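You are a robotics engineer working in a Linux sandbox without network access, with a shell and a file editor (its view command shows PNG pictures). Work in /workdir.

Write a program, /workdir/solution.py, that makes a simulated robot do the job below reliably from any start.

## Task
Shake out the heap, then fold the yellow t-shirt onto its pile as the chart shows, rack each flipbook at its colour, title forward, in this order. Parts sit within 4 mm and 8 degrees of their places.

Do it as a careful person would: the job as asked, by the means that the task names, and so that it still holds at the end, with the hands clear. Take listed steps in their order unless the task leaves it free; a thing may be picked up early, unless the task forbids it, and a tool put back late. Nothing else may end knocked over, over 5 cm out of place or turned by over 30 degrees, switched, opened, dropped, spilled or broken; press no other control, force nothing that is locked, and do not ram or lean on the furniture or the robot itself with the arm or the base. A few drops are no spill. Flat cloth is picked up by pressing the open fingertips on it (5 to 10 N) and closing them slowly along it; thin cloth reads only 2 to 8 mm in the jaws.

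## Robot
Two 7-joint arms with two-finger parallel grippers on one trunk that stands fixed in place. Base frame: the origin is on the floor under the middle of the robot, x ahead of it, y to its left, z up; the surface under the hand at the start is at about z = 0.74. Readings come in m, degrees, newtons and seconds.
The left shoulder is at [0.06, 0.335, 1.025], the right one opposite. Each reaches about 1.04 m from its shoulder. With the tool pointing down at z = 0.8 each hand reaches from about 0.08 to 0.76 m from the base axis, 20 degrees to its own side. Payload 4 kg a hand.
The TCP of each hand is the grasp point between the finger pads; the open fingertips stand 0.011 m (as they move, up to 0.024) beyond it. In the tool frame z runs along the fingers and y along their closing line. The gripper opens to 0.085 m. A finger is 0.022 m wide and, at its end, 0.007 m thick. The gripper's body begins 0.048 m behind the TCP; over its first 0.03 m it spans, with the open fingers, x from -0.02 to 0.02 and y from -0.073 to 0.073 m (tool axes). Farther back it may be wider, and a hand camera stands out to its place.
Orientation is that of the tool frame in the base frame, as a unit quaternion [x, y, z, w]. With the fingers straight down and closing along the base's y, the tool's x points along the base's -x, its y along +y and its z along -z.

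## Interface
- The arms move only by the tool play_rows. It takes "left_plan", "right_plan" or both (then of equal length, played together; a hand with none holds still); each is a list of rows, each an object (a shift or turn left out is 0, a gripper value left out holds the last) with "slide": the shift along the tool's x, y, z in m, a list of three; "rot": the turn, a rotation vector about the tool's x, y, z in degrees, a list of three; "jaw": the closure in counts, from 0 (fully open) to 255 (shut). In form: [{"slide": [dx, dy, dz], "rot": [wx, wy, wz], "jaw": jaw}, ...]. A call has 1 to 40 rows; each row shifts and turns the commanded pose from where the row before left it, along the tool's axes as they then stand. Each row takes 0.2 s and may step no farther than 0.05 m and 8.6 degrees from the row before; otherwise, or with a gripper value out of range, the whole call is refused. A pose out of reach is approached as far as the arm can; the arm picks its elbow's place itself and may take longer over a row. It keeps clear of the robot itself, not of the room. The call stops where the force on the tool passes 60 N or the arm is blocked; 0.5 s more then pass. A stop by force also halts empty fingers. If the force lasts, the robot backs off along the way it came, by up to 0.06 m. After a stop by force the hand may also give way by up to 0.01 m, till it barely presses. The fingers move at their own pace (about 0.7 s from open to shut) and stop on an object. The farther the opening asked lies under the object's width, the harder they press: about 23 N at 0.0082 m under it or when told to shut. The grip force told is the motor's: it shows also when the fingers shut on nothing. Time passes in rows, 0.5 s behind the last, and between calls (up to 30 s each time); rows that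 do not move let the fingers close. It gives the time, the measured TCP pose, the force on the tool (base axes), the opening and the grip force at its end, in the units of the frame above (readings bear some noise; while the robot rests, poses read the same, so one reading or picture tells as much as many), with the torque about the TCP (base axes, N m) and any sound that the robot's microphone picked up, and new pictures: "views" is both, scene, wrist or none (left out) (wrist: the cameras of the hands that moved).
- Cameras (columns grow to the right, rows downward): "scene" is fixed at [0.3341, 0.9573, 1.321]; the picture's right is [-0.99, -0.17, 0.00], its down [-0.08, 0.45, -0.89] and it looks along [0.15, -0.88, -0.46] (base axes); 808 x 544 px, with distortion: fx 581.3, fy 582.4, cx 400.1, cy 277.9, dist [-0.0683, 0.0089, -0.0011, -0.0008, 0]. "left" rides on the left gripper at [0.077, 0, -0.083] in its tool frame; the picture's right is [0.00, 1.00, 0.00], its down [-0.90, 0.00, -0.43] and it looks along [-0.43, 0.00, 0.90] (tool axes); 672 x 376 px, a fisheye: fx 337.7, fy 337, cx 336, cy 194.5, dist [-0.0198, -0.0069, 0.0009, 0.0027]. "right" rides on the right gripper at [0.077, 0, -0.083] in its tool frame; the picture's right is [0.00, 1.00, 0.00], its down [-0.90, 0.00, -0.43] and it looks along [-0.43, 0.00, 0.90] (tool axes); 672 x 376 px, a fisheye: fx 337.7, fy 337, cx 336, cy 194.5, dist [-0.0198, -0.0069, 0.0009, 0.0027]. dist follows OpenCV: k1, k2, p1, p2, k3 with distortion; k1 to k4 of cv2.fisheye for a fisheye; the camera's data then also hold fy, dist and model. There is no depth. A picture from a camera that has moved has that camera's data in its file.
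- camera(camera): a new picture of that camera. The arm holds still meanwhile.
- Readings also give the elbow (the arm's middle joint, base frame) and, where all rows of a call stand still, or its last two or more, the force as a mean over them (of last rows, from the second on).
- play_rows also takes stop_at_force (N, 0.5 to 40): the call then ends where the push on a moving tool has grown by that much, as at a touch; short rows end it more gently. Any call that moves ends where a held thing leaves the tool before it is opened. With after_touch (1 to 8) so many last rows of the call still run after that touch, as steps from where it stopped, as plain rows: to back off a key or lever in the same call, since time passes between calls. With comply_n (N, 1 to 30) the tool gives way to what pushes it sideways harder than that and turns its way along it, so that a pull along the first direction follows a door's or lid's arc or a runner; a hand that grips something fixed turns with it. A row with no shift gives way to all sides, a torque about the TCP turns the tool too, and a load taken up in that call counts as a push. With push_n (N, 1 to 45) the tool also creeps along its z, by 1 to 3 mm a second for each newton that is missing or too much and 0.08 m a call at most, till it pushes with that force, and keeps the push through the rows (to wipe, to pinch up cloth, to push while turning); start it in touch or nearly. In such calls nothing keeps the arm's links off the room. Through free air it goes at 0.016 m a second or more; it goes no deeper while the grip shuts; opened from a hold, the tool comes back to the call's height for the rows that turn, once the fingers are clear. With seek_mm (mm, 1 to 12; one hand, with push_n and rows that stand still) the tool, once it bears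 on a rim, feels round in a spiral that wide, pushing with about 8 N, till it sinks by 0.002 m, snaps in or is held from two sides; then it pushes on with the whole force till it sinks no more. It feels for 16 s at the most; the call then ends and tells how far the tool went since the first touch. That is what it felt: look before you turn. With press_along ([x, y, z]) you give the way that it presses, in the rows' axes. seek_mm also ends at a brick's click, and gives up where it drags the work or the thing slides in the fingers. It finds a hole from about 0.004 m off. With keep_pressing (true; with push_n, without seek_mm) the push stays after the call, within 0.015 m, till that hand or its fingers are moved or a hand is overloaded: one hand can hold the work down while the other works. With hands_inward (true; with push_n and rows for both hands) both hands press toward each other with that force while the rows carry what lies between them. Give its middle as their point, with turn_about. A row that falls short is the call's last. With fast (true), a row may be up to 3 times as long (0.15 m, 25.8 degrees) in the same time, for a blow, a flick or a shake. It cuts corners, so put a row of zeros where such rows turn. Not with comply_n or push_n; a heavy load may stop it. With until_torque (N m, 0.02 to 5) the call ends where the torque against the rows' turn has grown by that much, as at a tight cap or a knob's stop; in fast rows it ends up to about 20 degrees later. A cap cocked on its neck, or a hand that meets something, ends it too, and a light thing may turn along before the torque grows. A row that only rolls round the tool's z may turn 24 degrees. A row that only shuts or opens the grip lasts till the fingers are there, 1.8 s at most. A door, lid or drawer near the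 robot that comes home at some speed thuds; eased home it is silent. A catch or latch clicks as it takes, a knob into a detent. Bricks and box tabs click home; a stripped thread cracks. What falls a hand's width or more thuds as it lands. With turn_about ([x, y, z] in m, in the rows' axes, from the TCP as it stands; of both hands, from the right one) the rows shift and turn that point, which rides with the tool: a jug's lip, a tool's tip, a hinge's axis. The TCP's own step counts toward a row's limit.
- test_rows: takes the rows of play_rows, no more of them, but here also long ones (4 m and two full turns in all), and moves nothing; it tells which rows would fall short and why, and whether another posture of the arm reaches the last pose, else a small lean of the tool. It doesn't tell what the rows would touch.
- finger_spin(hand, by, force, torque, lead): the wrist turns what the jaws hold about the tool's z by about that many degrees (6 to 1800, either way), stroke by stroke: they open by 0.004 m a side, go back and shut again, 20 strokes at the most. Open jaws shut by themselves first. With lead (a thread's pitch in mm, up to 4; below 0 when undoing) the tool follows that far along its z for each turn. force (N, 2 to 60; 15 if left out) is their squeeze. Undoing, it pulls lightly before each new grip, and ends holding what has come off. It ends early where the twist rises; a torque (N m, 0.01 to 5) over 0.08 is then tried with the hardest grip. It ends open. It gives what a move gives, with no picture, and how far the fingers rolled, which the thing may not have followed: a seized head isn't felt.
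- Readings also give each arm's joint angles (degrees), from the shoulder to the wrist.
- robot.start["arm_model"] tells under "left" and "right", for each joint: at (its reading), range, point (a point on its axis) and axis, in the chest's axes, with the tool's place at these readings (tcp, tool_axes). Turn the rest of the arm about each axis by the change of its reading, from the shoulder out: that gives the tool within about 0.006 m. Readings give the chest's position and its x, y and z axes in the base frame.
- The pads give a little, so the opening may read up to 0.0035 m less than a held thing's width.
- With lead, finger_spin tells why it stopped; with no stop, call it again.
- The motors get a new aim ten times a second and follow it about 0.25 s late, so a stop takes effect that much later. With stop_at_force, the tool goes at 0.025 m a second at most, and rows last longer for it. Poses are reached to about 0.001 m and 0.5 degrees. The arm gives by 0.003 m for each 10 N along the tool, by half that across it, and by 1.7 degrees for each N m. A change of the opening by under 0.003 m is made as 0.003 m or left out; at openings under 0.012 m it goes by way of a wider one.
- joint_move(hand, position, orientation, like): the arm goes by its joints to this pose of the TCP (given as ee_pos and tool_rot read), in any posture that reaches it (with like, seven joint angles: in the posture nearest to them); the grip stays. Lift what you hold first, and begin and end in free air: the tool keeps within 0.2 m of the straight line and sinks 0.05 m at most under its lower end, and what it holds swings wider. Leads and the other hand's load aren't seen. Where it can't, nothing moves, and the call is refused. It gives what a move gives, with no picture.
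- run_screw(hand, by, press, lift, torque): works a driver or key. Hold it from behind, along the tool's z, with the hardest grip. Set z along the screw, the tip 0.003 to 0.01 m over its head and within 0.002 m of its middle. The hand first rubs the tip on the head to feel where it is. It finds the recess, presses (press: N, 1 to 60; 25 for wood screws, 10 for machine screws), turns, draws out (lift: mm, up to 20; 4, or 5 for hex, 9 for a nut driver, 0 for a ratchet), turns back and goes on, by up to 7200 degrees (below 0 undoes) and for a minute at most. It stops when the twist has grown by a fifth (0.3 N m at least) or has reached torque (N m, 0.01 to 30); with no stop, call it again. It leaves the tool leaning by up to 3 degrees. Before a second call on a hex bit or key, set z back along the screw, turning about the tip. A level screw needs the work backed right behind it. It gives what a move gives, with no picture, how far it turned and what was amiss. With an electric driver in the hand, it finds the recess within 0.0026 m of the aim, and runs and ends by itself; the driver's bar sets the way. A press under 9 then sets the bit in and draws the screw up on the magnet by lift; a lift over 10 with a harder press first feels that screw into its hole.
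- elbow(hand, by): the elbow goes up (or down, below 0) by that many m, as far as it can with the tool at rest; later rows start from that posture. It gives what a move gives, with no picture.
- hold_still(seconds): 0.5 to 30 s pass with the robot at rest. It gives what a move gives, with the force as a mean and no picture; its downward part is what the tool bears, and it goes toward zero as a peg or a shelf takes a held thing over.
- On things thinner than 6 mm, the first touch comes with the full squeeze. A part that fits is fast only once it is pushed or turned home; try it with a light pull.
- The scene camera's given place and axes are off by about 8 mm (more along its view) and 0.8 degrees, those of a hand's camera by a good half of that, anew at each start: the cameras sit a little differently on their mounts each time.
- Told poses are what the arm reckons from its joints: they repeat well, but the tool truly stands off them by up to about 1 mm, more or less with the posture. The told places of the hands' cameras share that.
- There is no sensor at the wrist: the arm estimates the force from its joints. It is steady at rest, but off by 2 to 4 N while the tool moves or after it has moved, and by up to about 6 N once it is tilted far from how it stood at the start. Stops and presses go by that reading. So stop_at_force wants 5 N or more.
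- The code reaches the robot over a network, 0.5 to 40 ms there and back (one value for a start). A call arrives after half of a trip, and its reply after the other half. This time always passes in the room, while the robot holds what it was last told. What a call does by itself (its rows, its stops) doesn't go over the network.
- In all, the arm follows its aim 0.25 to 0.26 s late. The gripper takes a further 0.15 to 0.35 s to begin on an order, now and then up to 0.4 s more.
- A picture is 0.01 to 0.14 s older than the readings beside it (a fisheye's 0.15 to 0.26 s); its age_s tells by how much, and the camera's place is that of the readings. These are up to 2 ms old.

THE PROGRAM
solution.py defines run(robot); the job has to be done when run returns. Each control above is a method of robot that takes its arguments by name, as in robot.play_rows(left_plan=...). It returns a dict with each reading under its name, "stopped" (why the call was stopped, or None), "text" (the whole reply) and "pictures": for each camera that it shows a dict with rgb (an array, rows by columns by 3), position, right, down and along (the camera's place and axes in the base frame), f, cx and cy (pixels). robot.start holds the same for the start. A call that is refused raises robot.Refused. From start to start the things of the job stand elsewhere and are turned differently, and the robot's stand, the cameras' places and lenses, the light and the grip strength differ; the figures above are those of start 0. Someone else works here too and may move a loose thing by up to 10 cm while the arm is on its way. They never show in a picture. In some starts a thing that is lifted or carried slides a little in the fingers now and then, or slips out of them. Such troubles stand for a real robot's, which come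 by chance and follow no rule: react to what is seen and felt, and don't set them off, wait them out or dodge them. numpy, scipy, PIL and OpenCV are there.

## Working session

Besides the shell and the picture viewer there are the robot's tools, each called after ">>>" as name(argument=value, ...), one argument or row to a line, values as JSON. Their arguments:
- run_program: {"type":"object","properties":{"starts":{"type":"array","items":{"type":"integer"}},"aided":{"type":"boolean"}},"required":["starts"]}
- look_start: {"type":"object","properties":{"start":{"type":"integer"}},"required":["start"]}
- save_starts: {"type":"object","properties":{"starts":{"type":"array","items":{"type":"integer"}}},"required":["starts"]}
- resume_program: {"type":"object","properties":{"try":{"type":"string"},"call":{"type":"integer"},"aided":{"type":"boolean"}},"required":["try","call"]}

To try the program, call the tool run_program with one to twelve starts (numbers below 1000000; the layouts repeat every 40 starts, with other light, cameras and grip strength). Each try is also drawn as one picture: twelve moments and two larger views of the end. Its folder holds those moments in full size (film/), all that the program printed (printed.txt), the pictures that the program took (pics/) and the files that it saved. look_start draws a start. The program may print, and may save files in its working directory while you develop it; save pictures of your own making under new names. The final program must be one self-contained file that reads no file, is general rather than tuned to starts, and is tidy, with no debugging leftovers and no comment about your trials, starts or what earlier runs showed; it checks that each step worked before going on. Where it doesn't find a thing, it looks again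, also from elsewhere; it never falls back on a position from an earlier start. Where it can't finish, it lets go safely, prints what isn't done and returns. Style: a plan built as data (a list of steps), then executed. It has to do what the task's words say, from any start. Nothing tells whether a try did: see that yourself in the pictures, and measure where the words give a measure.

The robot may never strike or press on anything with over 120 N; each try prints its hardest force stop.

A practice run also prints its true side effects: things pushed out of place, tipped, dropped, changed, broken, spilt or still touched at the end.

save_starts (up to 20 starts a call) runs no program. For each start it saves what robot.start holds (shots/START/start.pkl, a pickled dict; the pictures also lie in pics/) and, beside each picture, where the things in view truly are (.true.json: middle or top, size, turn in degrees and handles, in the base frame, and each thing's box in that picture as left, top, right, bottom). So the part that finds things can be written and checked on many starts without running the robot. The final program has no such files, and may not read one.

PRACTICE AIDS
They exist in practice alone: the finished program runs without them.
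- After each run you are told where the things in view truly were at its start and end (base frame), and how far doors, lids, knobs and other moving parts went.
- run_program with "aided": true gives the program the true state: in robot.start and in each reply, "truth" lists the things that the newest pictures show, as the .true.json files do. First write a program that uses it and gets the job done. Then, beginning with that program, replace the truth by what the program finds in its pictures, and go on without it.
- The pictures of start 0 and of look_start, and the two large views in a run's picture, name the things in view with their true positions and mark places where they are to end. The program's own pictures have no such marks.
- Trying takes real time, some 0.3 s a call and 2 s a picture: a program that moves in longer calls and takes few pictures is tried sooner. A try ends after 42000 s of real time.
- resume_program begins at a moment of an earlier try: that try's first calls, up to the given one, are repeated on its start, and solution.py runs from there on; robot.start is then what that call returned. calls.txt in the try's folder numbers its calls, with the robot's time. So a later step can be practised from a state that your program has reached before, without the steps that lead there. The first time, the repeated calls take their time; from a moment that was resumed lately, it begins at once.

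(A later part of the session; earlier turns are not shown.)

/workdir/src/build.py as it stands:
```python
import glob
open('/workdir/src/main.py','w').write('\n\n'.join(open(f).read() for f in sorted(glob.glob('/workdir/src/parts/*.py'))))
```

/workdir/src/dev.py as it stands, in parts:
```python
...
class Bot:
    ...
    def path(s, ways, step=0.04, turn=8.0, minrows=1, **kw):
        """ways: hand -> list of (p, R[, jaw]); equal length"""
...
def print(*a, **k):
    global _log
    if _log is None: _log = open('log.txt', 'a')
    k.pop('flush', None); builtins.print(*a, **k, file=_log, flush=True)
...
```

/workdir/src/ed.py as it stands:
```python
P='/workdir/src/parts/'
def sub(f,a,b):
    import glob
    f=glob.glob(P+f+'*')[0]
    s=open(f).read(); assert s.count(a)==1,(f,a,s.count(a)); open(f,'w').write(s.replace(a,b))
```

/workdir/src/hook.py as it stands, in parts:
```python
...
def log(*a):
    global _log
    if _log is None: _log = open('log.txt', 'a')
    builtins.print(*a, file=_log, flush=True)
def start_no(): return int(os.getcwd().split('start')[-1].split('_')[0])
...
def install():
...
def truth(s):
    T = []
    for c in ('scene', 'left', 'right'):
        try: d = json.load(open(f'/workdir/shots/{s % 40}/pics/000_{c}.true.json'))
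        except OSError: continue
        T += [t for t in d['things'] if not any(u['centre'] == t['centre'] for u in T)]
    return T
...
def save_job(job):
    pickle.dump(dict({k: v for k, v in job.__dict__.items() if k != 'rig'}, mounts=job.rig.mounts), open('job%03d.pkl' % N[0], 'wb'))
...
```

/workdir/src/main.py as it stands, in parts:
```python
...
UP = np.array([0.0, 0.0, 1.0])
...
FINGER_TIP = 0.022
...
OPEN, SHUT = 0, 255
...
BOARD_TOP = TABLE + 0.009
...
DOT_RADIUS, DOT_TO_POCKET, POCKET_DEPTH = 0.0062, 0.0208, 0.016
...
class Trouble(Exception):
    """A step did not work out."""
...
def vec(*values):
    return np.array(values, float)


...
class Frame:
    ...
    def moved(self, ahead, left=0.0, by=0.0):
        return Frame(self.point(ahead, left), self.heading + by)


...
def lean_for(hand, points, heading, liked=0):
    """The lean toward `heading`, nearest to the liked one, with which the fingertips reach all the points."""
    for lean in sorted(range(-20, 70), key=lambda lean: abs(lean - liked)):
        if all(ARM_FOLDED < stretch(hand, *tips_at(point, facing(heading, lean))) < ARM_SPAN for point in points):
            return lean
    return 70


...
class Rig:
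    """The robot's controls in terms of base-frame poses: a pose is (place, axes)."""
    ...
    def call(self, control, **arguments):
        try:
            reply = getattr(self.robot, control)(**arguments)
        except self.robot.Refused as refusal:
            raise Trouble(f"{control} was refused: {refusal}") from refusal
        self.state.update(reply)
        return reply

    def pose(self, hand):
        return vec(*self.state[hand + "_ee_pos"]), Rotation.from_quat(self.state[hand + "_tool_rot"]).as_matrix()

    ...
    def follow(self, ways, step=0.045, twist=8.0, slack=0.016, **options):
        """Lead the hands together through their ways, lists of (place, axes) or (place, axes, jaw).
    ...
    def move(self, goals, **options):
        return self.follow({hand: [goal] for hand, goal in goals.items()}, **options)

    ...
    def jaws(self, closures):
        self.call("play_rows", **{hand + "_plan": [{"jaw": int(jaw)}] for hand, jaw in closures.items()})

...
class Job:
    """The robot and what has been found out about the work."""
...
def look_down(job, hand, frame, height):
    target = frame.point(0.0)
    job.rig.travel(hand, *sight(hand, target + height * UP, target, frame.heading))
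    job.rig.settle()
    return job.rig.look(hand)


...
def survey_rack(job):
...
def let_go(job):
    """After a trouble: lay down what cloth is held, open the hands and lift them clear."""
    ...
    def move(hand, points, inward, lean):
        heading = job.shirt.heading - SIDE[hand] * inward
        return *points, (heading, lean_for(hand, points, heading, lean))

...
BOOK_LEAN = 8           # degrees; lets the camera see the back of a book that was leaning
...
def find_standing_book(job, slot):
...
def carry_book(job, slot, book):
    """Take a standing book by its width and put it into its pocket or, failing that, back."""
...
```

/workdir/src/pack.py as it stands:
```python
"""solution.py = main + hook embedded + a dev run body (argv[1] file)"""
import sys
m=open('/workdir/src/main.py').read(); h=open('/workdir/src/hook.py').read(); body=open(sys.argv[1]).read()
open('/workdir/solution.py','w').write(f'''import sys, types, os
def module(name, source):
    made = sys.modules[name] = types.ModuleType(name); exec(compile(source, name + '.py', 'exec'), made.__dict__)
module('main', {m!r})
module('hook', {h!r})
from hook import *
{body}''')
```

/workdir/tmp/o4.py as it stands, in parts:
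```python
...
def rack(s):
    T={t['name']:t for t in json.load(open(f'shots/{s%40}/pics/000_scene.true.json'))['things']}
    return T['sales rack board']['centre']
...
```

```bash
cd /workdir/src; python3 - <<'EOF'
from ed import sub
sub('40','BOOK_WIDE / 2 - 0.0005','BOOK_WIDE / 2 - 0.0002')
sub('70','''        for force, short in ((10, POCKET_DEPTH - 0.003), (16, 0.006)):
            rig.move({"left": (seat - 0.003 * UP, axes)}, stop_at_force=force)
            height = rig.pose("left")[0][2] - seat[2]
            print("short", ahead, left, height)
            if height < 0.003 or height > short:
                break
        if height < 0.006:
            return
''','''        for force in (10, 14):
            rig.move({"left": (seat - 0.003 * UP, axes)}, stop_at_force=force)
            height = rig.pose("left")[0][2] - seat[2]
            print("short", ahead, left, height)
            if not 0.004 < height < POCKET_DEPTH - 0.004:
                break
        if height < 0.01:
            return
''')
sub('70','''lean_for("left", [over - FINGER_TIP * UP], pocket.heading, BOOK_LEAN)''','''lean_for("left", [grip - FINGER_TIP * UP, over - FINGER_TIP * UP], pocket.heading, BOOK_LEAN)''')
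EOF
python3 build.py; cd ..; python3 - <<'EOF'
import sys; sys.path.insert(0,'src')
from main import *
for s in range(40):
    from hook import truth
    k=[t for t in truth(s) if t['name']=='sales rack board']
    if not k: continue
    k=np.array(k[0]['centre']); row=[]
    for slot,(bx,by) in enumerate(((-.08,-.042),(-.025,.042),(-.135,-.042),(-.025,-.042),(-.135,.042),(-.08,.042))):
        grip=vec(k[0]+bx,k[1]+by,0.841); over=vec(k[0]+0.052+0.044*(slot//2),k[1]+0.038*(1-2*(slot%2)),max(BOARD_TOP,0.757+0.02*(slot//2)-0.02)+0.216)
        row.append(lean_for('left',[grip-FINGER_TIP*UP,over-FINGER_TIP*UP],0,8))
    if set(row)!={8}: print(s,k[:2],row)
EOF
cat > tmp/body_drop.py <<'EOF'
def run(robot):
    if '/runs/' not in os.getcwd(): return main.run(robot)
    install(); job = Job(robot); rig = job.rig; s = start_no(); rng = np.random.default_rng(s)
    drop = [None]; follow = main.Rig.follow
    def follow2(self, ways, **kw):
        w = ways.get('left')
        if drop[0] is not None and sys._getframe(1).f_code.co_name == 'carry_book' and len(w) == 3:
            f = drop[0]; drop[0] = None; log('DROP', f)
            if f > 0: w = w[:2] + [(w[1][0] + f * (w[2][0] - w[1][0]), w[1][1]), (*w[2], 60)]
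            else: w = [w[0], (w[1][0] + f * (w[1][0] - w[0][0]), w[1][1]), (*w[1], 60), w[2]]
            follow(self, {'left': w}, **kw); self.jaws({'left': OPEN}); raise Trouble('dropped')
        return follow(self, ways, **kw)
    main.Rig.follow = follow2
    try:
        survey_rack(job); save_job(job)
        for slot in range(6):
            dropping = slot % 3 == s % 3
            if dropping: drop[0] = rng.uniform(-0.3, 0.85)
            try: carry_book(job, slot, find_standing_book(job, slot))
            except Trouble as t: log('Trouble', t); let_go(job)
            if dropping:
                views = [look_down(job, 'left', job.rack.moved(a, l), 0.39) for a, l in ((0.03, 0.1), (0.03, -0.1), (-0.15, -0.1), (-0.15, 0.1))]
                T = [t for t in rig.state.get('truth') or [] if 'flip' in t['name']]
                sc = rig.call('camera', camera='scene'); T += [t for t in sc.get('truth') or [] if 'flip' in t['name'] and not any(u['centre'] == t['centre'] for u in T)]
                pickle.dump(([dict(v.__dict__) for v in views], job.rack, job.colours, slot, T, sc['pictures']['scene']['rgb']), open('drop%d.pkl' % slot, 'wb'))
                if slot >= 3: break
    except Exception: log(traceback.format_exc())
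EOF
python3 src/pack.py tmp/body_drop.py; python3 -c "import solution"
```

```text
2 [0.395 0.205] [8, 8, 4, 8, -5, 4]
4 [0.445 0.205] [8, 8, 8, 8, 3, 8]
6 [0.445 0.355] [8, 8, 1, 8, 2, 8]
7 [0.445 0.255] [8, 8, 6, 8, 1, 8]
8 [0.445 0.255] [8, 8, 6, 8, 1, 8]
9 [0.395 0.205] [8, 8, 4, 8, -5, 4]
11 [0.445 0.255] [8, 8, 6, 8, 1, 8]
12 [0.445 0.355] [8, 8, 1, 8, 2, 8]
18 [0.495 0.005] [8, 8, 8, 8, 8, 9]
20 [0.595 0.205] [8, 8, 8, 8, 8, 10]
21 [0.395 0.205] [8, 8, 4, 8, -5, 4]
25 [0.395 0.205] [8, 8, 4, 8, -5, 4]
30 [0.445 0.255] [8, 8, 6, 8, 1, 8]
32 [0.445 0.355] [8, 8, 1, 8, 2, 8]
39 [0.395 0.405] [2, 8, -8, 8, -4, 6]
```

>>> run_program(
  starts=[61,79,104,105,106,107,108,109,110,111,113,116],
  aided=true,
)

```text
start 61: the program ran to its end; ended at 196 s after 112 calls; force stops 0; side effects: none; picture: runs/028_start61/film.png
truly, at the start (base frame, m): yellow t-shirt middle [0.714, -0.437, 0.774], its own corners (two of the hem, then the upper outer ends) [[0.78, -0.417, 0.742], [0.726, -0.432, 0.741], [0.659, -0.356, 0.741], [0.795, -0.498, 0.745]], the middle of its top edge [0.625, -0.459, 0.742], 21% lying open; pocket flipbook middle [0.315, 0.163, 0.801], turned -90.0 degrees; pocket flipbook middle [0.37, 0.247, 0.801], turned -90.0 degrees; pocket flipbook middle [0.26, 0.163, 0.801], turned -90.0 degrees; pocket flipbook middle [0.37, 0.163, 0.801], turned -90.0 degrees; pocket flipbook middle [0.26, 0.247, 0.801], turned -90.0 degrees; pocket flipbook middle [0.315, 0.247, 0.801], turned -90.0 degrees; sales rack middle [0.483, 0.205, 0.781], turned -90.0 degrees; sales rack board middle [0.395, 0.205, 0.75], turned -90.0 degrees; folded yellow t-shirt middle [0.37, -0.462, 0.78], turned -89.0 degrees; folded yellow t-shirt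 middle [0.38, -0.458, 0.759], turned -92.0 degrees; shirt pile board middle [0.375, -0.457, 0.744], turned -90.0 degrees; folding chart middle [0.87, -0.026, 0.873], turned -75.0 degrees
truly, at the end (base frame, m): yellow t-shirt middle [0.714, -0.437, 0.774], its own corners (two of the hem, then the upper outer ends) [[0.78, -0.417, 0.742], [0.726, -0.432, 0.741], [0.659, -0.356, 0.741], [0.795, -0.498, 0.745]], the middle of its top edge [0.625, -0.459, 0.742], 21% lying open; pocket flipbook middle [0.443, 0.243, 0.809], turned -90.0 degrees; pocket flipbook middle [0.399, 0.221, 0.801], turned -89.0 degrees; pocket flipbook middle [0.491, 0.244, 0.829], turned -90.0 degrees; pocket flipbook middle [0.492, 0.167, 0.829], turned -90.0 degrees; pocket flipbook middle [0.453, 0.257, 0.828], turned -90.0 degrees; pocket flipbook middle [0.315, 0.247, 0.801], turned -90.0 degrees; folded yellow t-shirt middle [0.37, -0.462, 0.78], turned -89.0 degrees; sales rack board middle [0.395, 0.205, 0.75], turned -90.0 degrees; folded yellow t-shirt middle [0.38, -0.458, 0.759], turned -92.0 degrees; shirt pile board middle [0.375, -0.457, 0.744], turned -90.0 degrees; sales rack middle [0.484, 0.205, 0.781], turned -90.0 degrees

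start 79: the program ran to its end; ended at 215 s after 133 calls; force stops 0; side effects: none; picture: runs/028_start79/film.png
truly, at the start (base frame, m): yellow t-shirt middle [0.721, -0.231, 0.774], its own corners (two of the hem, then the upper outer ends) [[0.791, -0.231, 0.742], [0.735, -0.231, 0.741], [0.693, -0.137, 0.741], [0.781, -0.313, 0.745]], the middle of its top edge [0.63, -0.226, 0.742], 21% lying open; pocket flipbook middle [0.315, 0.363, 0.801], turned -90.0 degrees; pocket flipbook middle [0.37, 0.447, 0.801], turned -90.0 degrees; pocket flipbook middle [0.26, 0.363, 0.801], turned -90.0 degrees; pocket flipbook middle [0.37, 0.363, 0.801], turned -90.0 degrees; pocket flipbook middle [0.26, 0.447, 0.801], turned -90.0 degrees; pocket flipbook middle [0.315, 0.447, 0.801], turned -90.0 degrees; sales rack middle [0.483, 0.405, 0.781], turned -90.0 degrees; sales rack board middle [0.395, 0.405, 0.75], turned -90.0 degrees; folded yellow t-shirt middle [0.365, -0.252, 0.78], turned -83.0 degrees; folded yellow t-shirt middle [0.377, -0.243, 0.759], turned -86.0 degrees; shirt pile board middle [0.37, -0.247, 0.744], turned -85.0 degrees
truly, at the end (base frame, m): yellow t-shirt middle [0.721, -0.231, 0.774], its own corners (two of the hem, then the upper outer ends) [[0.791, -0.231, 0.742], [0.735, -0.231, 0.741], [0.693, -0.137, 0.741], [0.781, -0.313, 0.745]], the middle of its top edge [0.63, -0.226, 0.742], 21% lying open; pocket flipbook middle [0.448, 0.443, 0.809], turned -90.0 degrees; pocket flipbook middle [0.407, 0.253, 0.746], turned -49.0 degrees; pocket flipbook middle [0.492, 0.443, 0.829], turned -90.0 degrees; pocket flipbook middle [0.492, 0.367, 0.829], turned -91.0 degrees; pocket flipbook middle [0.283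, 0.53, 0.773], turned 90.0 degrees; pocket flipbook middle [0.315, 0.447, 0.801], turned -90.0 degrees; folded yellow t-shirt middle [0.365, -0.252, 0.78], turned -83.0 degrees; sales rack board middle [0.395, 0.405, 0.75], turned -90.0 degrees; folded yellow t-shirt middle [0.377, -0.243, 0.759], turned -86.0 degrees; shirt pile board middle [0.37, -0.247, 0.744], turned -85.0 degrees; sales rack middle [0.484, 0.405, 0.781], turned -90.0 degrees

start 104: the program ran to its end; ended at 222 s after 130 calls; force stops 0; side effects: none; picture: runs/028_start104/film.png
truly, at the start (base frame, m): yellow t-shirt middle [0.697, -0.028, 0.774], its own corners (two of the hem, then the upper outer ends) [[0.764, -0.01, 0.742], [0.71, -0.024, 0.741], [0.646, 0.056, 0.741], [0.776, -0.092, 0.745]], the middle of its top edge [0.608, -0.046, 0.742], 21% lying open; pocket flipbook middle [0.315, 0.563, 0.801], turned -90.0 degrees; pocket flipbook middle [0.37, 0.647, 0.801], turned -90.0 degrees; pocket flipbook middle [0.26, 0.563, 0.801], turned -90.0 degrees; pocket flipbook middle [0.37, 0.563, 0.801], turned -90.0 degrees; pocket flipbook middle [0.26, 0.647, 0.801], turned -90.0 degrees; pocket flipbook middle [0.315, 0.647, 0.801], turned -90.0 degrees; folded yellow t-shirt middle [0.355, -0.078, 0.78], turned -91.0 degrees; folded yellow t-shirt middle [0.365, -0.076, 0.759], turned -93.0 degrees; sales rack middle [0.483, 0.605, 0.781], turned -90.0 degrees; shirt pile board middle [0.361, -0.073, 0.744], turned -92.0 degrees; sales rack board middle [0.395, 0.605, 0.75], turned -90.0 degrees
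truly, at the end (base frame, m): yellow t-shirt middle [0.697, -0.028, 0.774], its own corners (two of the hem, then the upper outer ends) [[0.764, -0.01, 0.742], [0.71, -0.024, 0.741], [0.646, 0.056, 0.741], [0.776, -0.092, 0.745]], the middle of its top edge [0.608, -0.046, 0.742], 21% lying open; pocket flipbook middle [0.447, 0.644, 0.809], turned -90.0 degrees; pocket flipbook middle [0.447, 0.567, 0.809], turned -90.0 degrees; pocket flipbook middle [0.374, 0.625, 0.767], turned -90.0 degrees; pocket flipbook middle [0.491, 0.566, 0.829], turned -90.0 degrees; pocket flipbook middle [0.535, 0.643, 0.849], turned -90.0 degrees; pocket flipbook middle [0.398, 0.42, 0.746], turned 123.0 degrees; folded yellow t-shirt middle [0.355, -0.078, 0.78], turned -91.0 degrees; sales rack board middle [0.395, 0.605, 0.75], turned -90.0 degrees; folded yellow t-shirt middle [0.365, -0.076, 0.759], turned -93.0 degrees; shirt pile board middle [0.361, -0.073, 0.744], turned -92.0 degrees; sales rack middle [0.483, 0.605, 0.781], turned -90.0 degrees

start 105: the program ran to its end; ended at 170 s after 98 calls; force stops 0; side effects: none; picture: runs/028_start105/film.png
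truly, at the start (base frame, m): yellow t-shirt middle [0.704, -0.482, 0.774], its own corners (two of the hem, then the upper outer ends) [[0.773, -0.48, 0.742], [0.717, -0.481, 0.741], [0.673, -0.389, 0.741], [0.766, -0.562, 0.745]], the middle of its top edge [0.612, -0.48, 0.742], 21% lying open; pocket flipbook middle [0.315, 0.163, 0.801], turned -90.0 degrees; pocket flipbook middle [0.37, 0.247, 0.801], turned -90.0 degrees; pocket flipbook middle [0.26, 0.163, 0.801], turned -90.0 degrees; pocket flipbook middle [0.37, 0.163, 0.801], turned -90.0 degrees; pocket flipbook middle [0.26, 0.247, 0.801], turned -90.0 degrees; pocket flipbook middle [0.315, 0.247, 0.801], turned -90.0 degrees; sales rack middle [0.483, 0.205, 0.781], turned -90.0 degrees; sales rack board middle [0.395, 0.205, 0.75], turned -90.0 degrees; folding chart middle [0.834, 0.071, 0.873], turned -77.0 degrees
truly, at the end (base frame, m): yellow t-shirt middle [0.704, -0.482, 0.774], its own corners (two of the hem, then the upper outer ends) [[0.773, -0.48, 0.742], [0.717, -0.481, 0.741], [0.673, -0.389, 0.741], [0.766, -0.562, 0.745]], the middle of its top edge [0.612, -0.48, 0.742], 21% lying open; pocket flipbook middle [0.402, 0.314, 0.775], turned 90.0 degrees; pocket flipbook middle [0.443, 0.168, 0.809], turned -90.0 degrees; pocket flipbook middle [0.492, 0.244, 0.829], turned -90.0 degrees; pocket flipbook middle [0.467, 0.167, 0.833], turned -90.0 degrees; pocket flipbook middle [0.26, 0.247, 0.801], turned -90.0 degrees; pocket flipbook middle [0.315, 0.247, 0.801], turned -90.0 degrees; folded yellow t-shirt middle [0.404, -0.548, 0.78], turned -85.0 degrees; folded yellow t-shirt middle [0.416, -0.54, 0.759], turned -88.0 degrees; sales rack board middle [0.395, 0.205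, 0.75], turned -90.0 degrees; shirt pile board middle [0.409, -0.543, 0.744], turned -86.0 degrees; sales rack middle [0.483, 0.205, 0.781], turned -90.0 degrees

start 106: the program ran to its end; ended at 186 s after 112 calls; force stops 0; side effects: pocket purple on the floor; picture: runs/028_start106/film.png
truly, at the start (base frame, m): yellow t-shirt middle [0.872, -0.326, 0.774], its own corners (two of the hem, then the upper outer ends) [[0.938, -0.346, 0.742], [0.885, -0.329, 0.741], [0.871, -0.228, 0.741], [0.906, -0.422, 0.745]], the middle of its top edge [0.785, -0.296, 0.742], 21% lying open; pocket flipbook middle [0.465, 0.313, 0.801], turned -90.0 degrees; pocket flipbook middle [0.52, 0.397, 0.801], turned -90.0 degrees; pocket flipbook middle [0.41, 0.313, 0.801], turned -90.0 degrees; pocket flipbook middle [0.52, 0.313, 0.801], turned -90.0 degrees; pocket flipbook middle [0.41, 0.397, 0.801], turned -90.0 degrees; pocket flipbook middle [0.465, 0.397, 0.801], turned -90.0 degrees; sales rack board middle [0.545, 0.355, 0.75], turned -90.0 degrees; sales rack middle [0.633, 0.355, 0.781], turned -90.0 degrees
truly, at the end (base frame, m): yellow t-shirt middle [0.872, -0.326, 0.774], its own corners (two of the hem, then the upper outer ends) [[0.938, -0.346, 0.742], [0.885, -0.329, 0.741], [0.871, -0.228, 0.741], [0.906, -0.422, 0.745]], the middle of its top edge [0.785, -0.296, 0.742], 21% lying open; pocket flipbook middle [0.598, 0.393, 0.809], turned -90.0 degrees; pocket flipbook middle [0.575, 0.324, 0.82], turned -95.0 degrees; pocket flipbook middle [0.642, 0.393, 0.829], turned -90.0 degrees; pocket flipbook middle [0.641, 0.316, 0.829], turned -90.0 degrees; pocket flipbook middle [0.124, 0.365, 0.006], turned -135.0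 degrees; pocket flipbook middle [0.465, 0.397, 0.801], turned -90.0 degrees; folded yellow t-shirt middle [0.557, -0.382, 0.78], turned -87.0 degrees; folded yellow t-shirt middle [0.569, -0.376, 0.759], turned -89.0 degrees; sales rack board middle [0.545, 0.355, 0.75], turned -90.0 degrees; shirt pile board middle [0.562, -0.377, 0.744], turned -88.0 degrees; sales rack middle [0.633, 0.355, 0.781], turned -90.0 degrees

start 107: the program ran to its end; ended at 228 s after 147 calls; force stops 0; side effects: none; picture: runs/028_start107/film.png
truly, at the start (base frame, m): yellow t-shirt middle [0.792, -0.355, 0.774], its own corners (two of the hem, then the upper outer ends) [[0.855, -0.326, 0.742], [0.804, -0.349, 0.741], [0.728, -0.281, 0.741], [0.88, -0.405, 0.745]], the middle of its top edge [0.707, -0.387, 0.742], 21% lying open; pocket flipbook middle [0.415, 0.263, 0.801], turned -90.0 degrees; pocket flipbook middle [0.47, 0.347, 0.801], turned -90.0 degrees; pocket flipbook middle [0.36, 0.263, 0.801], turned -90.0 degrees; pocket flipbook middle [0.47, 0.263, 0.801], turned -90.0 degrees; pocket flipbook middle [0.36, 0.347, 0.801], turned -90.0 degrees; pocket flipbook middle [0.415, 0.347, 0.801], turned -90.0 degrees; sales rack middle [0.583, 0.305, 0.781], turned -90.0 degrees; sales rack board middle [0.495, 0.305, 0.75], turned -90.0 degrees; folded yellow t-shirt middle [0.474, -0.409, 0.78], turned -78.0 degrees; folded yellow t-shirt middle [0.484, -0.396, 0.759], turned -81.0 degrees; shirt pile board middle [0.478, -0.403, 0.744], turned -79.0 degrees
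truly, at the end (base frame, m): yellow t-shirt middle [0.792, -0.355, 0.774], its own corners (two of the hem, then the upper outer ends) [[0.855, -0.326, 0.742], [0.804, -0.349, 0.741], [0.728, -0.281, 0.741], [0.88, -0.405, 0.745]], the middle of its top edge [0.707, -0.387, 0.742], 21% lying open; pocket flipbook middle [0.548, 0.343, 0.809], turned -90.0 degrees; pocket flipbook middle [0.547, 0.267, 0.809], turned -90.0 degrees; pocket flipbook middle [0.5, 0.309, 0.801], turned -88.0 degrees; pocket flipbook middle [0.592, 0.267, 0.829], turned -91.0 degrees; pocket flipbook middle [0.635, 0.344, 0.849], turned -90.0 degrees; pocket flipbook middle [0.526, 0.415, 0.786], turned 99.0 degrees; folded yellow t-shirt middle [0.474, -0.409, 0.78], turned -78.0 degrees; sales rack board middle [0.495, 0.305, 0.75], turned -90.0 degrees; folded yellow t-shirt middle [0.484, -0.396, 0.759], turned -81.0 degrees; shirt pile board middle [0.478, -0.403, 0.744], turned -79.0 degrees; sales rack middle [0.583, 0.305, 0.781], turned -90.0 degrees

start 108: the program ran to its end; ended at 155 s after 94 calls; force stops 0; side effects: none; picture: runs/028_start108/film.png
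truly, at the start (base frame, m): yellow t-shirt middle [0.846, -0.267, 0.774], its own corners (two of the hem, then the upper outer ends) [[0.913, -0.283, 0.742], [0.859, -0.27, 0.741], [0.84, -0.17, 0.741], [0.885, -0.361, 0.745]], the middle of its top edge [0.758, -0.241, 0.742], 21% lying open; pocket flipbook middle [0.465, 0.313, 0.801], turned -90.0 degrees; pocket flipbook middle [0.52, 0.397, 0.801], turned -90.0 degrees; pocket flipbook middle [0.41, 0.313, 0.801], turned -90.0 degrees; pocket flipbook middle [0.52, 0.313, 0.801], turned -90.0 degrees; pocket flipbook middle [0.41, 0.397, 0.801], turned -90.0 degrees; pocket flipbook middle [0.465, 0.397, 0.801], turned -90.0 degrees; sales rack board middle [0.545, 0.355, 0.75], turned -90.0 degrees; sales rack middle [0.633, 0.355, 0.781], turned -90.0 degrees
truly, at the end (base frame, m): yellow t-shirt middle [0.846, -0.267, 0.774], its own corners (two of the hem, then the upper outer ends) [[0.913, -0.283, 0.742], [0.859, -0.27, 0.741], [0.84, -0.17, 0.741], [0.885, -0.361, 0.745]], the middle of its top edge [0.758, -0.241, 0.742], 21% lying open; pocket flipbook middle [0.554, 0.481, 0.755], turned 175.0 degrees; pocket flipbook middle [0.504, 0.425, 0.766], turned -176.0 degrees; pocket flipbook middle [0.642, 0.394, 0.829], turned -90.0 degrees; pocket flipbook middle [0.544, 0.319, 0.773], turned -92.0 degrees; pocket flipbook middle [0.41, 0.397, 0.801], turned -90.0 degrees; pocket flipbook middle [0.465, 0.397, 0.801], turned -90.0 degrees; folded yellow t-shirt middle [0.551, -0.296, 0.78], turned -92.0 degrees; sales rack board middle [0.545, 0.355, 0.75], turned -90.0 degrees; folded yellow t-shirt middle [0.561, -0.296, 0.759], turned -95.0 degrees; shirt pile board middle [0.556, -0.292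, 0.744], turned -94.0 degrees; sales rack middle [0.633, 0.355, 0.781], turned -90.0 degrees

start 109: the program ran to its end; ended at 182 s after 112 calls; force stops 0; side effects: none; picture: runs/028_start109/film.png
truly, at the start (base frame, m): yellow t-shirt middle [0.775, -0.456, 0.774], its own corners (two of the hem, then the upper outer ends) [[0.844, -0.446, 0.742], [0.788, -0.453, 0.741], [0.733, -0.367, 0.741], [0.846, -0.528, 0.745]], the middle of its top edge [0.684, -0.464, 0.742], 21% lying open; pocket flipbook middle [0.415, 0.163, 0.801], turned -90.0 degrees; pocket flipbook middle [0.47, 0.247, 0.801], turned -90.0 degrees; pocket flipbook middle [0.36, 0.163, 0.801], turned -90.0 degrees; pocket flipbook middle [0.47, 0.163, 0.801], turned -90.0 degrees; pocket flipbook middle [0.36, 0.247, 0.801], turned -90.0 degrees; pocket flipbook middle [0.415, 0.247, 0.801], turned -90.0 degrees; sales rack board middle [0.495, 0.205, 0.75], turned -90.0 degrees; sales rack middle [0.583, 0.205, 0.781], turned -90.0 degrees; folded yellow t-shirt middle [0.472, -0.521, 0.78], turned -81.0 degrees
truly, at the end (base frame, m): yellow t-shirt middle [0.775, -0.456, 0.774], its own corners (two of the hem, then the upper outer ends) [[0.844, -0.446, 0.742], [0.788, -0.453, 0.741], [0.733, -0.367, 0.741], [0.846, -0.528, 0.745]], the middle of its top edge [0.684, -0.464, 0.742], 21% lying open; pocket flipbook middle [0.547, 0.243, 0.809], turned -90.0 degrees; pocket flipbook middle [0.524, 0.191, 0.809], turned -91.0 degrees; pocket flipbook middle [0.591, 0.244, 0.829], turned -89.0 degrees; pocket flipbook middle [0.591, 0.167, 0.829], turned -91.0 degrees; pocket flipbook middle [0.565, 0.245, 0.829], turned -91.0 degrees; pocket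 flipbook middle [0.415, 0.247, 0.801], turned -90.0 degrees; folded yellow t-shirt middle [0.472, -0.521, 0.78], turned -81.0 degrees; sales rack board middle [0.495, 0.205, 0.75], turned -90.0 degrees; folded yellow t-shirt middle [0.483, -0.509, 0.759], turned -83.0 degrees; shirt pile board middle [0.477, -0.515, 0.744], turned -82.0 degrees; sales rack middle [0.583, 0.205, 0.781], turned -90.0 degrees

start 110: the program ran to its end; ended at 212 s after 127 calls; force stops 0; side effects: none; picture: runs/028_start110/film.png
truly, at the start (base frame, m): yellow t-shirt middle [0.743, -0.407, 0.774], its own corners (two of the hem, then the upper outer ends) [[0.808, -0.382, 0.742], [0.755, -0.402, 0.741], [0.683, -0.33, 0.741], [0.828, -0.462, 0.745]], the middle of its top edge [0.656, -0.435, 0.742], 21% lying open; pocket flipbook middle [0.365, 0.213, 0.801], turned -90.0 degrees; pocket flipbook middle [0.42, 0.297, 0.801], turned -90.0 degrees; pocket flipbook middle [0.31, 0.213, 0.801], turned -90.0 degrees; pocket flipbook middle [0.42, 0.213, 0.801], turned -90.0 degrees; pocket flipbook middle [0.31, 0.297, 0.801], turned -90.0 degrees; pocket flipbook middle [0.365, 0.297, 0.801], turned -90.0 degrees; sales rack board middle [0.445, 0.255, 0.75], turned -90.0 degrees; sales rack middle [0.533, 0.255, 0.781], turned -90.0 degrees; folded yellow t-shirt middle [0.444, -0.491, 0.78], turned -97.0 degrees
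truly, at the end (base frame, m): yellow t-shirt middle [0.743, -0.407, 0.774], its own corners (two of the hem, then the upper outer ends) [[0.808, -0.382, 0.742], [0.755, -0.402, 0.741], [0.683, -0.33, 0.741], [0.828, -0.462, 0.745]], the middle of its top edge [0.656, -0.435, 0.742], 21% lying open; pocket flipbook middle [0.497, 0.292, 0.809], turned -90.0 degrees; pocket flipbook middle [0.498, 0.216, 0.809], turned -90.0 degrees; pocket flipbook middle [0.541, 0.293, 0.829], turned -90.0 degrees; pocket flipbook middle [0.541, 0.217, 0.829], turned -90.0 degrees; pocket flipbook middle [0.584, 0.293, 0.849], turned -89.0 degrees; pocket flipbook middle [0.471, 0.26, 0.809], turned -88.0 degrees; folded yellow t-shirt middle [0.444, -0.491, 0.78], turned -97.0 degrees; folded yellow t-shirt middle [0.454, -0.495, 0.759], turned -100.0 degrees; sales rack board middle [0.445, 0.255, 0.75], turned -90.0 degrees; shirt pile board middle [0.449, -0.487, 0.744], turned -98.0 degrees; sales rack middle [0.533, 0.255, 0.781], turned -90.0 degrees

start 111: the program ran to its end; ended at 162 s after 103 calls; force stops 0; side effects: none; picture: runs/028_start111/film.png
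truly, at the start (base frame, m): yellow t-shirt middle [0.935, -0.409, 0.774], its own corners (two of the hem, then the upper outer ends) [[1.003, -0.419, 0.742], [0.948, -0.41, 0.741], [0.922, -0.312, 0.741], [0.981, -0.499, 0.745]], the middle of its top edge [0.846, -0.39, 0.742], 21% lying open; pocket flipbook middle [0.515, 0.213, 0.801], turned -90.0 degrees; pocket flipbook middle [0.57, 0.297, 0.801], turned -90.0 degrees; pocket flipbook middle [0.46, 0.213, 0.801], turned -90.0 degrees; pocket flipbook middle [0.57, 0.213, 0.801], turned -90.0 degrees; pocket flipbook middle [0.46, 0.297, 0.801], turned -90.0 degrees; pocket flipbook middle [0.515, 0.297, 0.801], turned -90.0 degrees; sales rack board middle [0.595, 0.255, 0.75], turned -90.0 degrees; sales rack middle [0.683, 0.255, 0.781], turned -90.0 degrees
truly, at the end (base frame, m): yellow t-shirt middle [0.935, -0.409, 0.774], its own corners (two of the hem, then the upper outer ends) [[1.003, -0.419, 0.742], [0.948, -0.41, 0.741], [0.922, -0.312, 0.741], [0.981, -0.499, 0.745]], the middle of its top edge [0.846, -0.39, 0.742], 21% lying open; pocket flipbook middle [0.613, 0.309, 0.768], turned -1.0 degrees; pocket flipbook middle [0.647, 0.217, 0.809], turned -90.0 degrees; pocket flipbook middle [0.691, 0.294, 0.829], turned -90.0 degrees; pocket flipbook middle [0.579, 0.213, 0.801], turned -90.0 degrees; pocket flipbook middle [0.46, 0.297, 0.801], turned -90.0 degrees; pocket flipbook middle [0.515, 0.297, 0.801], turned -90.0 degrees; folded yellow t-shirt middle [0.583, -0.5, 0.78], turned -92.0 degrees; sales rack board middle [0.595, 0.255, 0.75], turned -90.0 degrees; folded yellow t-shirt middle [0.593, -0.498, 0.759], turned -94.0 degrees; shirt pile board middle [0.589, -0.495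, 0.744], turned -93.0 degrees; sales rack middle [0.683, 0.256, 0.781], turned -90.0 degrees

start 113: the program ran to its end; ended at 225 s after 141 calls; force stops 0; side effects: none; picture: runs/028_start113/film.png
truly, at the start (base frame, m): yellow t-shirt middle [0.746, -0.499, 0.774], its own corners (two of the hem, then the upper outer ends) [[0.815, -0.509, 0.742], [0.759, -0.5, 0.741], [0.732, -0.402, 0.741], [0.793, -0.589, 0.745]], the middle of its top edge [0.657, -0.48, 0.742], 21% lying open; pocket flipbook middle [0.365, 0.113, 0.801], turned -90.0 degrees; pocket flipbook middle [0.42, 0.197, 0.801], turned -90.0 degrees; pocket flipbook middle [0.31, 0.113, 0.801], turned -90.0 degrees; pocket flipbook middle [0.42, 0.113, 0.801], turned -90.0 degrees; pocket flipbook middle [0.31, 0.197, 0.801], turned -90.0 degrees; pocket flipbook middle [0.365, 0.197, 0.801], turned -90.0 degrees; sales rack middle [0.533, 0.155, 0.781], turned -90.0 degrees; sales rack board middle [0.445, 0.155, 0.75], turned -90.0 degrees; folded yellow t-shirt middle [0.441, -0.522, 0.78], turned -87.0 degrees; folded yellow t-shirt middle [0.452, -0.516, 0.759], turned -89.0 degrees; shirt pile board middle [0.446, -0.517, 0.744], turned -88.0 degrees
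truly, at the end (base frame, m): yellow t-shirt middle [0.746, -0.499, 0.774], its own corners (two of the hem, then the upper outer ends) [[0.815, -0.509, 0.742], [0.759, -0.5, 0.741], [0.732, -0.402, 0.741], [0.793, -0.589, 0.745]], the middle of its top edge [0.657, -0.48, 0.742], 21% lying open; pocket flipbook middle [0.498, 0.194, 0.809], turned -90.0 degrees; pocket flipbook middle [0.498, 0.118, 0.809], turned -90.0 degrees; pocket flipbook middle [0.372, 0.034, 0.757], turned -164.0 degrees; pocket flipbook middle [0.54, 0.117, 0.829], turned -90.0 degrees; pocket flipbook middle [0.586, 0.194, 0.849], turned -90.0 degrees; pocket flipbook middle [0.355, 0.205, 0.806], turned -93.0 degrees; folded yellow t-shirt middle [0.441, -0.522, 0.78], turned -87.0 degrees; sales rack board middle [0.445, 0.155, 0.75], turned -90.0 degrees; folded yellow t-shirt middle [0.452, -0.516, 0.759], turned -89.0 degrees; shirt pile board middle [0.446, -0.517, 0.744], turned -88.0 degrees; sales rack middle [0.533, 0.156, 0.781], turned -90.0 degrees

start 116: the program ran to its end; ended at 209 s after 126 calls; force stops 0; side effects: none; picture: runs/028_start116/film.png
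truly, at the start (base frame, m): yellow t-shirt middle [0.794, -0.391, 0.774], its own corners (two of the hem, then the upper outer ends) [[0.862, -0.376, 0.742], [0.807, -0.387, 0.741], [0.747, -0.305, 0.741], [0.869, -0.458, 0.745]], the middle of its top edge [0.704, -0.404, 0.742], 21% lying open; pocket flipbook middle [0.415, 0.263, 0.801], turned -90.0 degrees; pocket flipbook middle [0.47, 0.347, 0.801], turned -90.0 degrees; pocket flipbook middle [0.36, 0.263, 0.801], turned -90.0 degrees; pocket flipbook middle [0.47, 0.263, 0.801], turned -90.0 degrees; pocket flipbook middle [0.36, 0.347, 0.801], turned -90.0 degrees; pocket flipbook middle [0.415, 0.347, 0.801], turned -90.0 degrees; sales rack board middle [0.495, 0.305, 0.75], turned -90.0 degrees; sales rack middle [0.583, 0.305, 0.781], turned -90.0 degrees; folded yellow t-shirt middle [0.472, -0.39, 0.78], turned -100.0 degrees; folded yellow t-shirt middle [0.482, -0.393, 0.759], turned -103.0 degrees; shirt pile board middle [0.478, -0.386, 0.744], turned -101.0 degrees
truly, at the end (base frame, m): yellow t-shirt middle [0.794, -0.391, 0.774], its own corners (two of the hem, then the upper outer ends) [[0.862, -0.376, 0.742], [0.807, -0.387, 0.741], [0.747, -0.305, 0.741], [0.869, -0.458, 0.745]], the middle of its top edge [0.704, -0.404, 0.742], 21% lying open; pocket flipbook middle [0.548, 0.342, 0.809], turned -90.0 degrees; pocket flipbook middle [0.548, 0.266, 0.809], turned -90.0 degrees; pocket flipbook middle [0.359, 0.263, 0.801], turned -90.0 degrees; pocket flipbook middle [0.592, 0.267, 0.829], turned -90.0 degrees; pocket flipbook middle [0.636, 0.343, 0.849], turned -90.0 degrees; pocket flipbook middle [0.717, 0.258, 0.746], turned -99.0 degrees; folded yellow t-shirt middle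 [0.472, -0.39, 0.78], turned -100.0 degrees; sales rack board middle [0.495, 0.305, 0.75], turned -90.0 degrees; folded yellow t-shirt middle [0.482, -0.393, 0.759], turned -103.0 degrees; shirt pile board middle [0.478, -0.386, 0.744], turned -101.0 degrees; sales rack middle [0.583, 0.305, 0.781], turned -90.0 degrees
```

```bash
cd /workdir; ls; wc -l src/parts/*.py; ls runs | tail -15
```

```text
pics
runs
shots
solution.py
src
start0
tmp
   48 src/parts/00_head.py
  132 src/parts/10_geometry.py
  104 src/parts/20_view.py
  101 src/parts/30_rig.py
  152 src/parts/40_findrack.py
  136 src/parts/50_findshirt.py
  132 src/parts/60_survey.py
  118 src/parts/62_cloth.py
  138 src/parts/64_spread.py
  175 src/parts/66_fold.py
  102 src/parts/70_books.py
   59 src/parts/90_plan.py
 1397 total
027_start77
027_start98
027_start99
028_start104
028_start105
028_start106
028_start107
028_start108
028_start109
028_start110
028_start111
028_start113
028_start116
028_start61
028_start79
```

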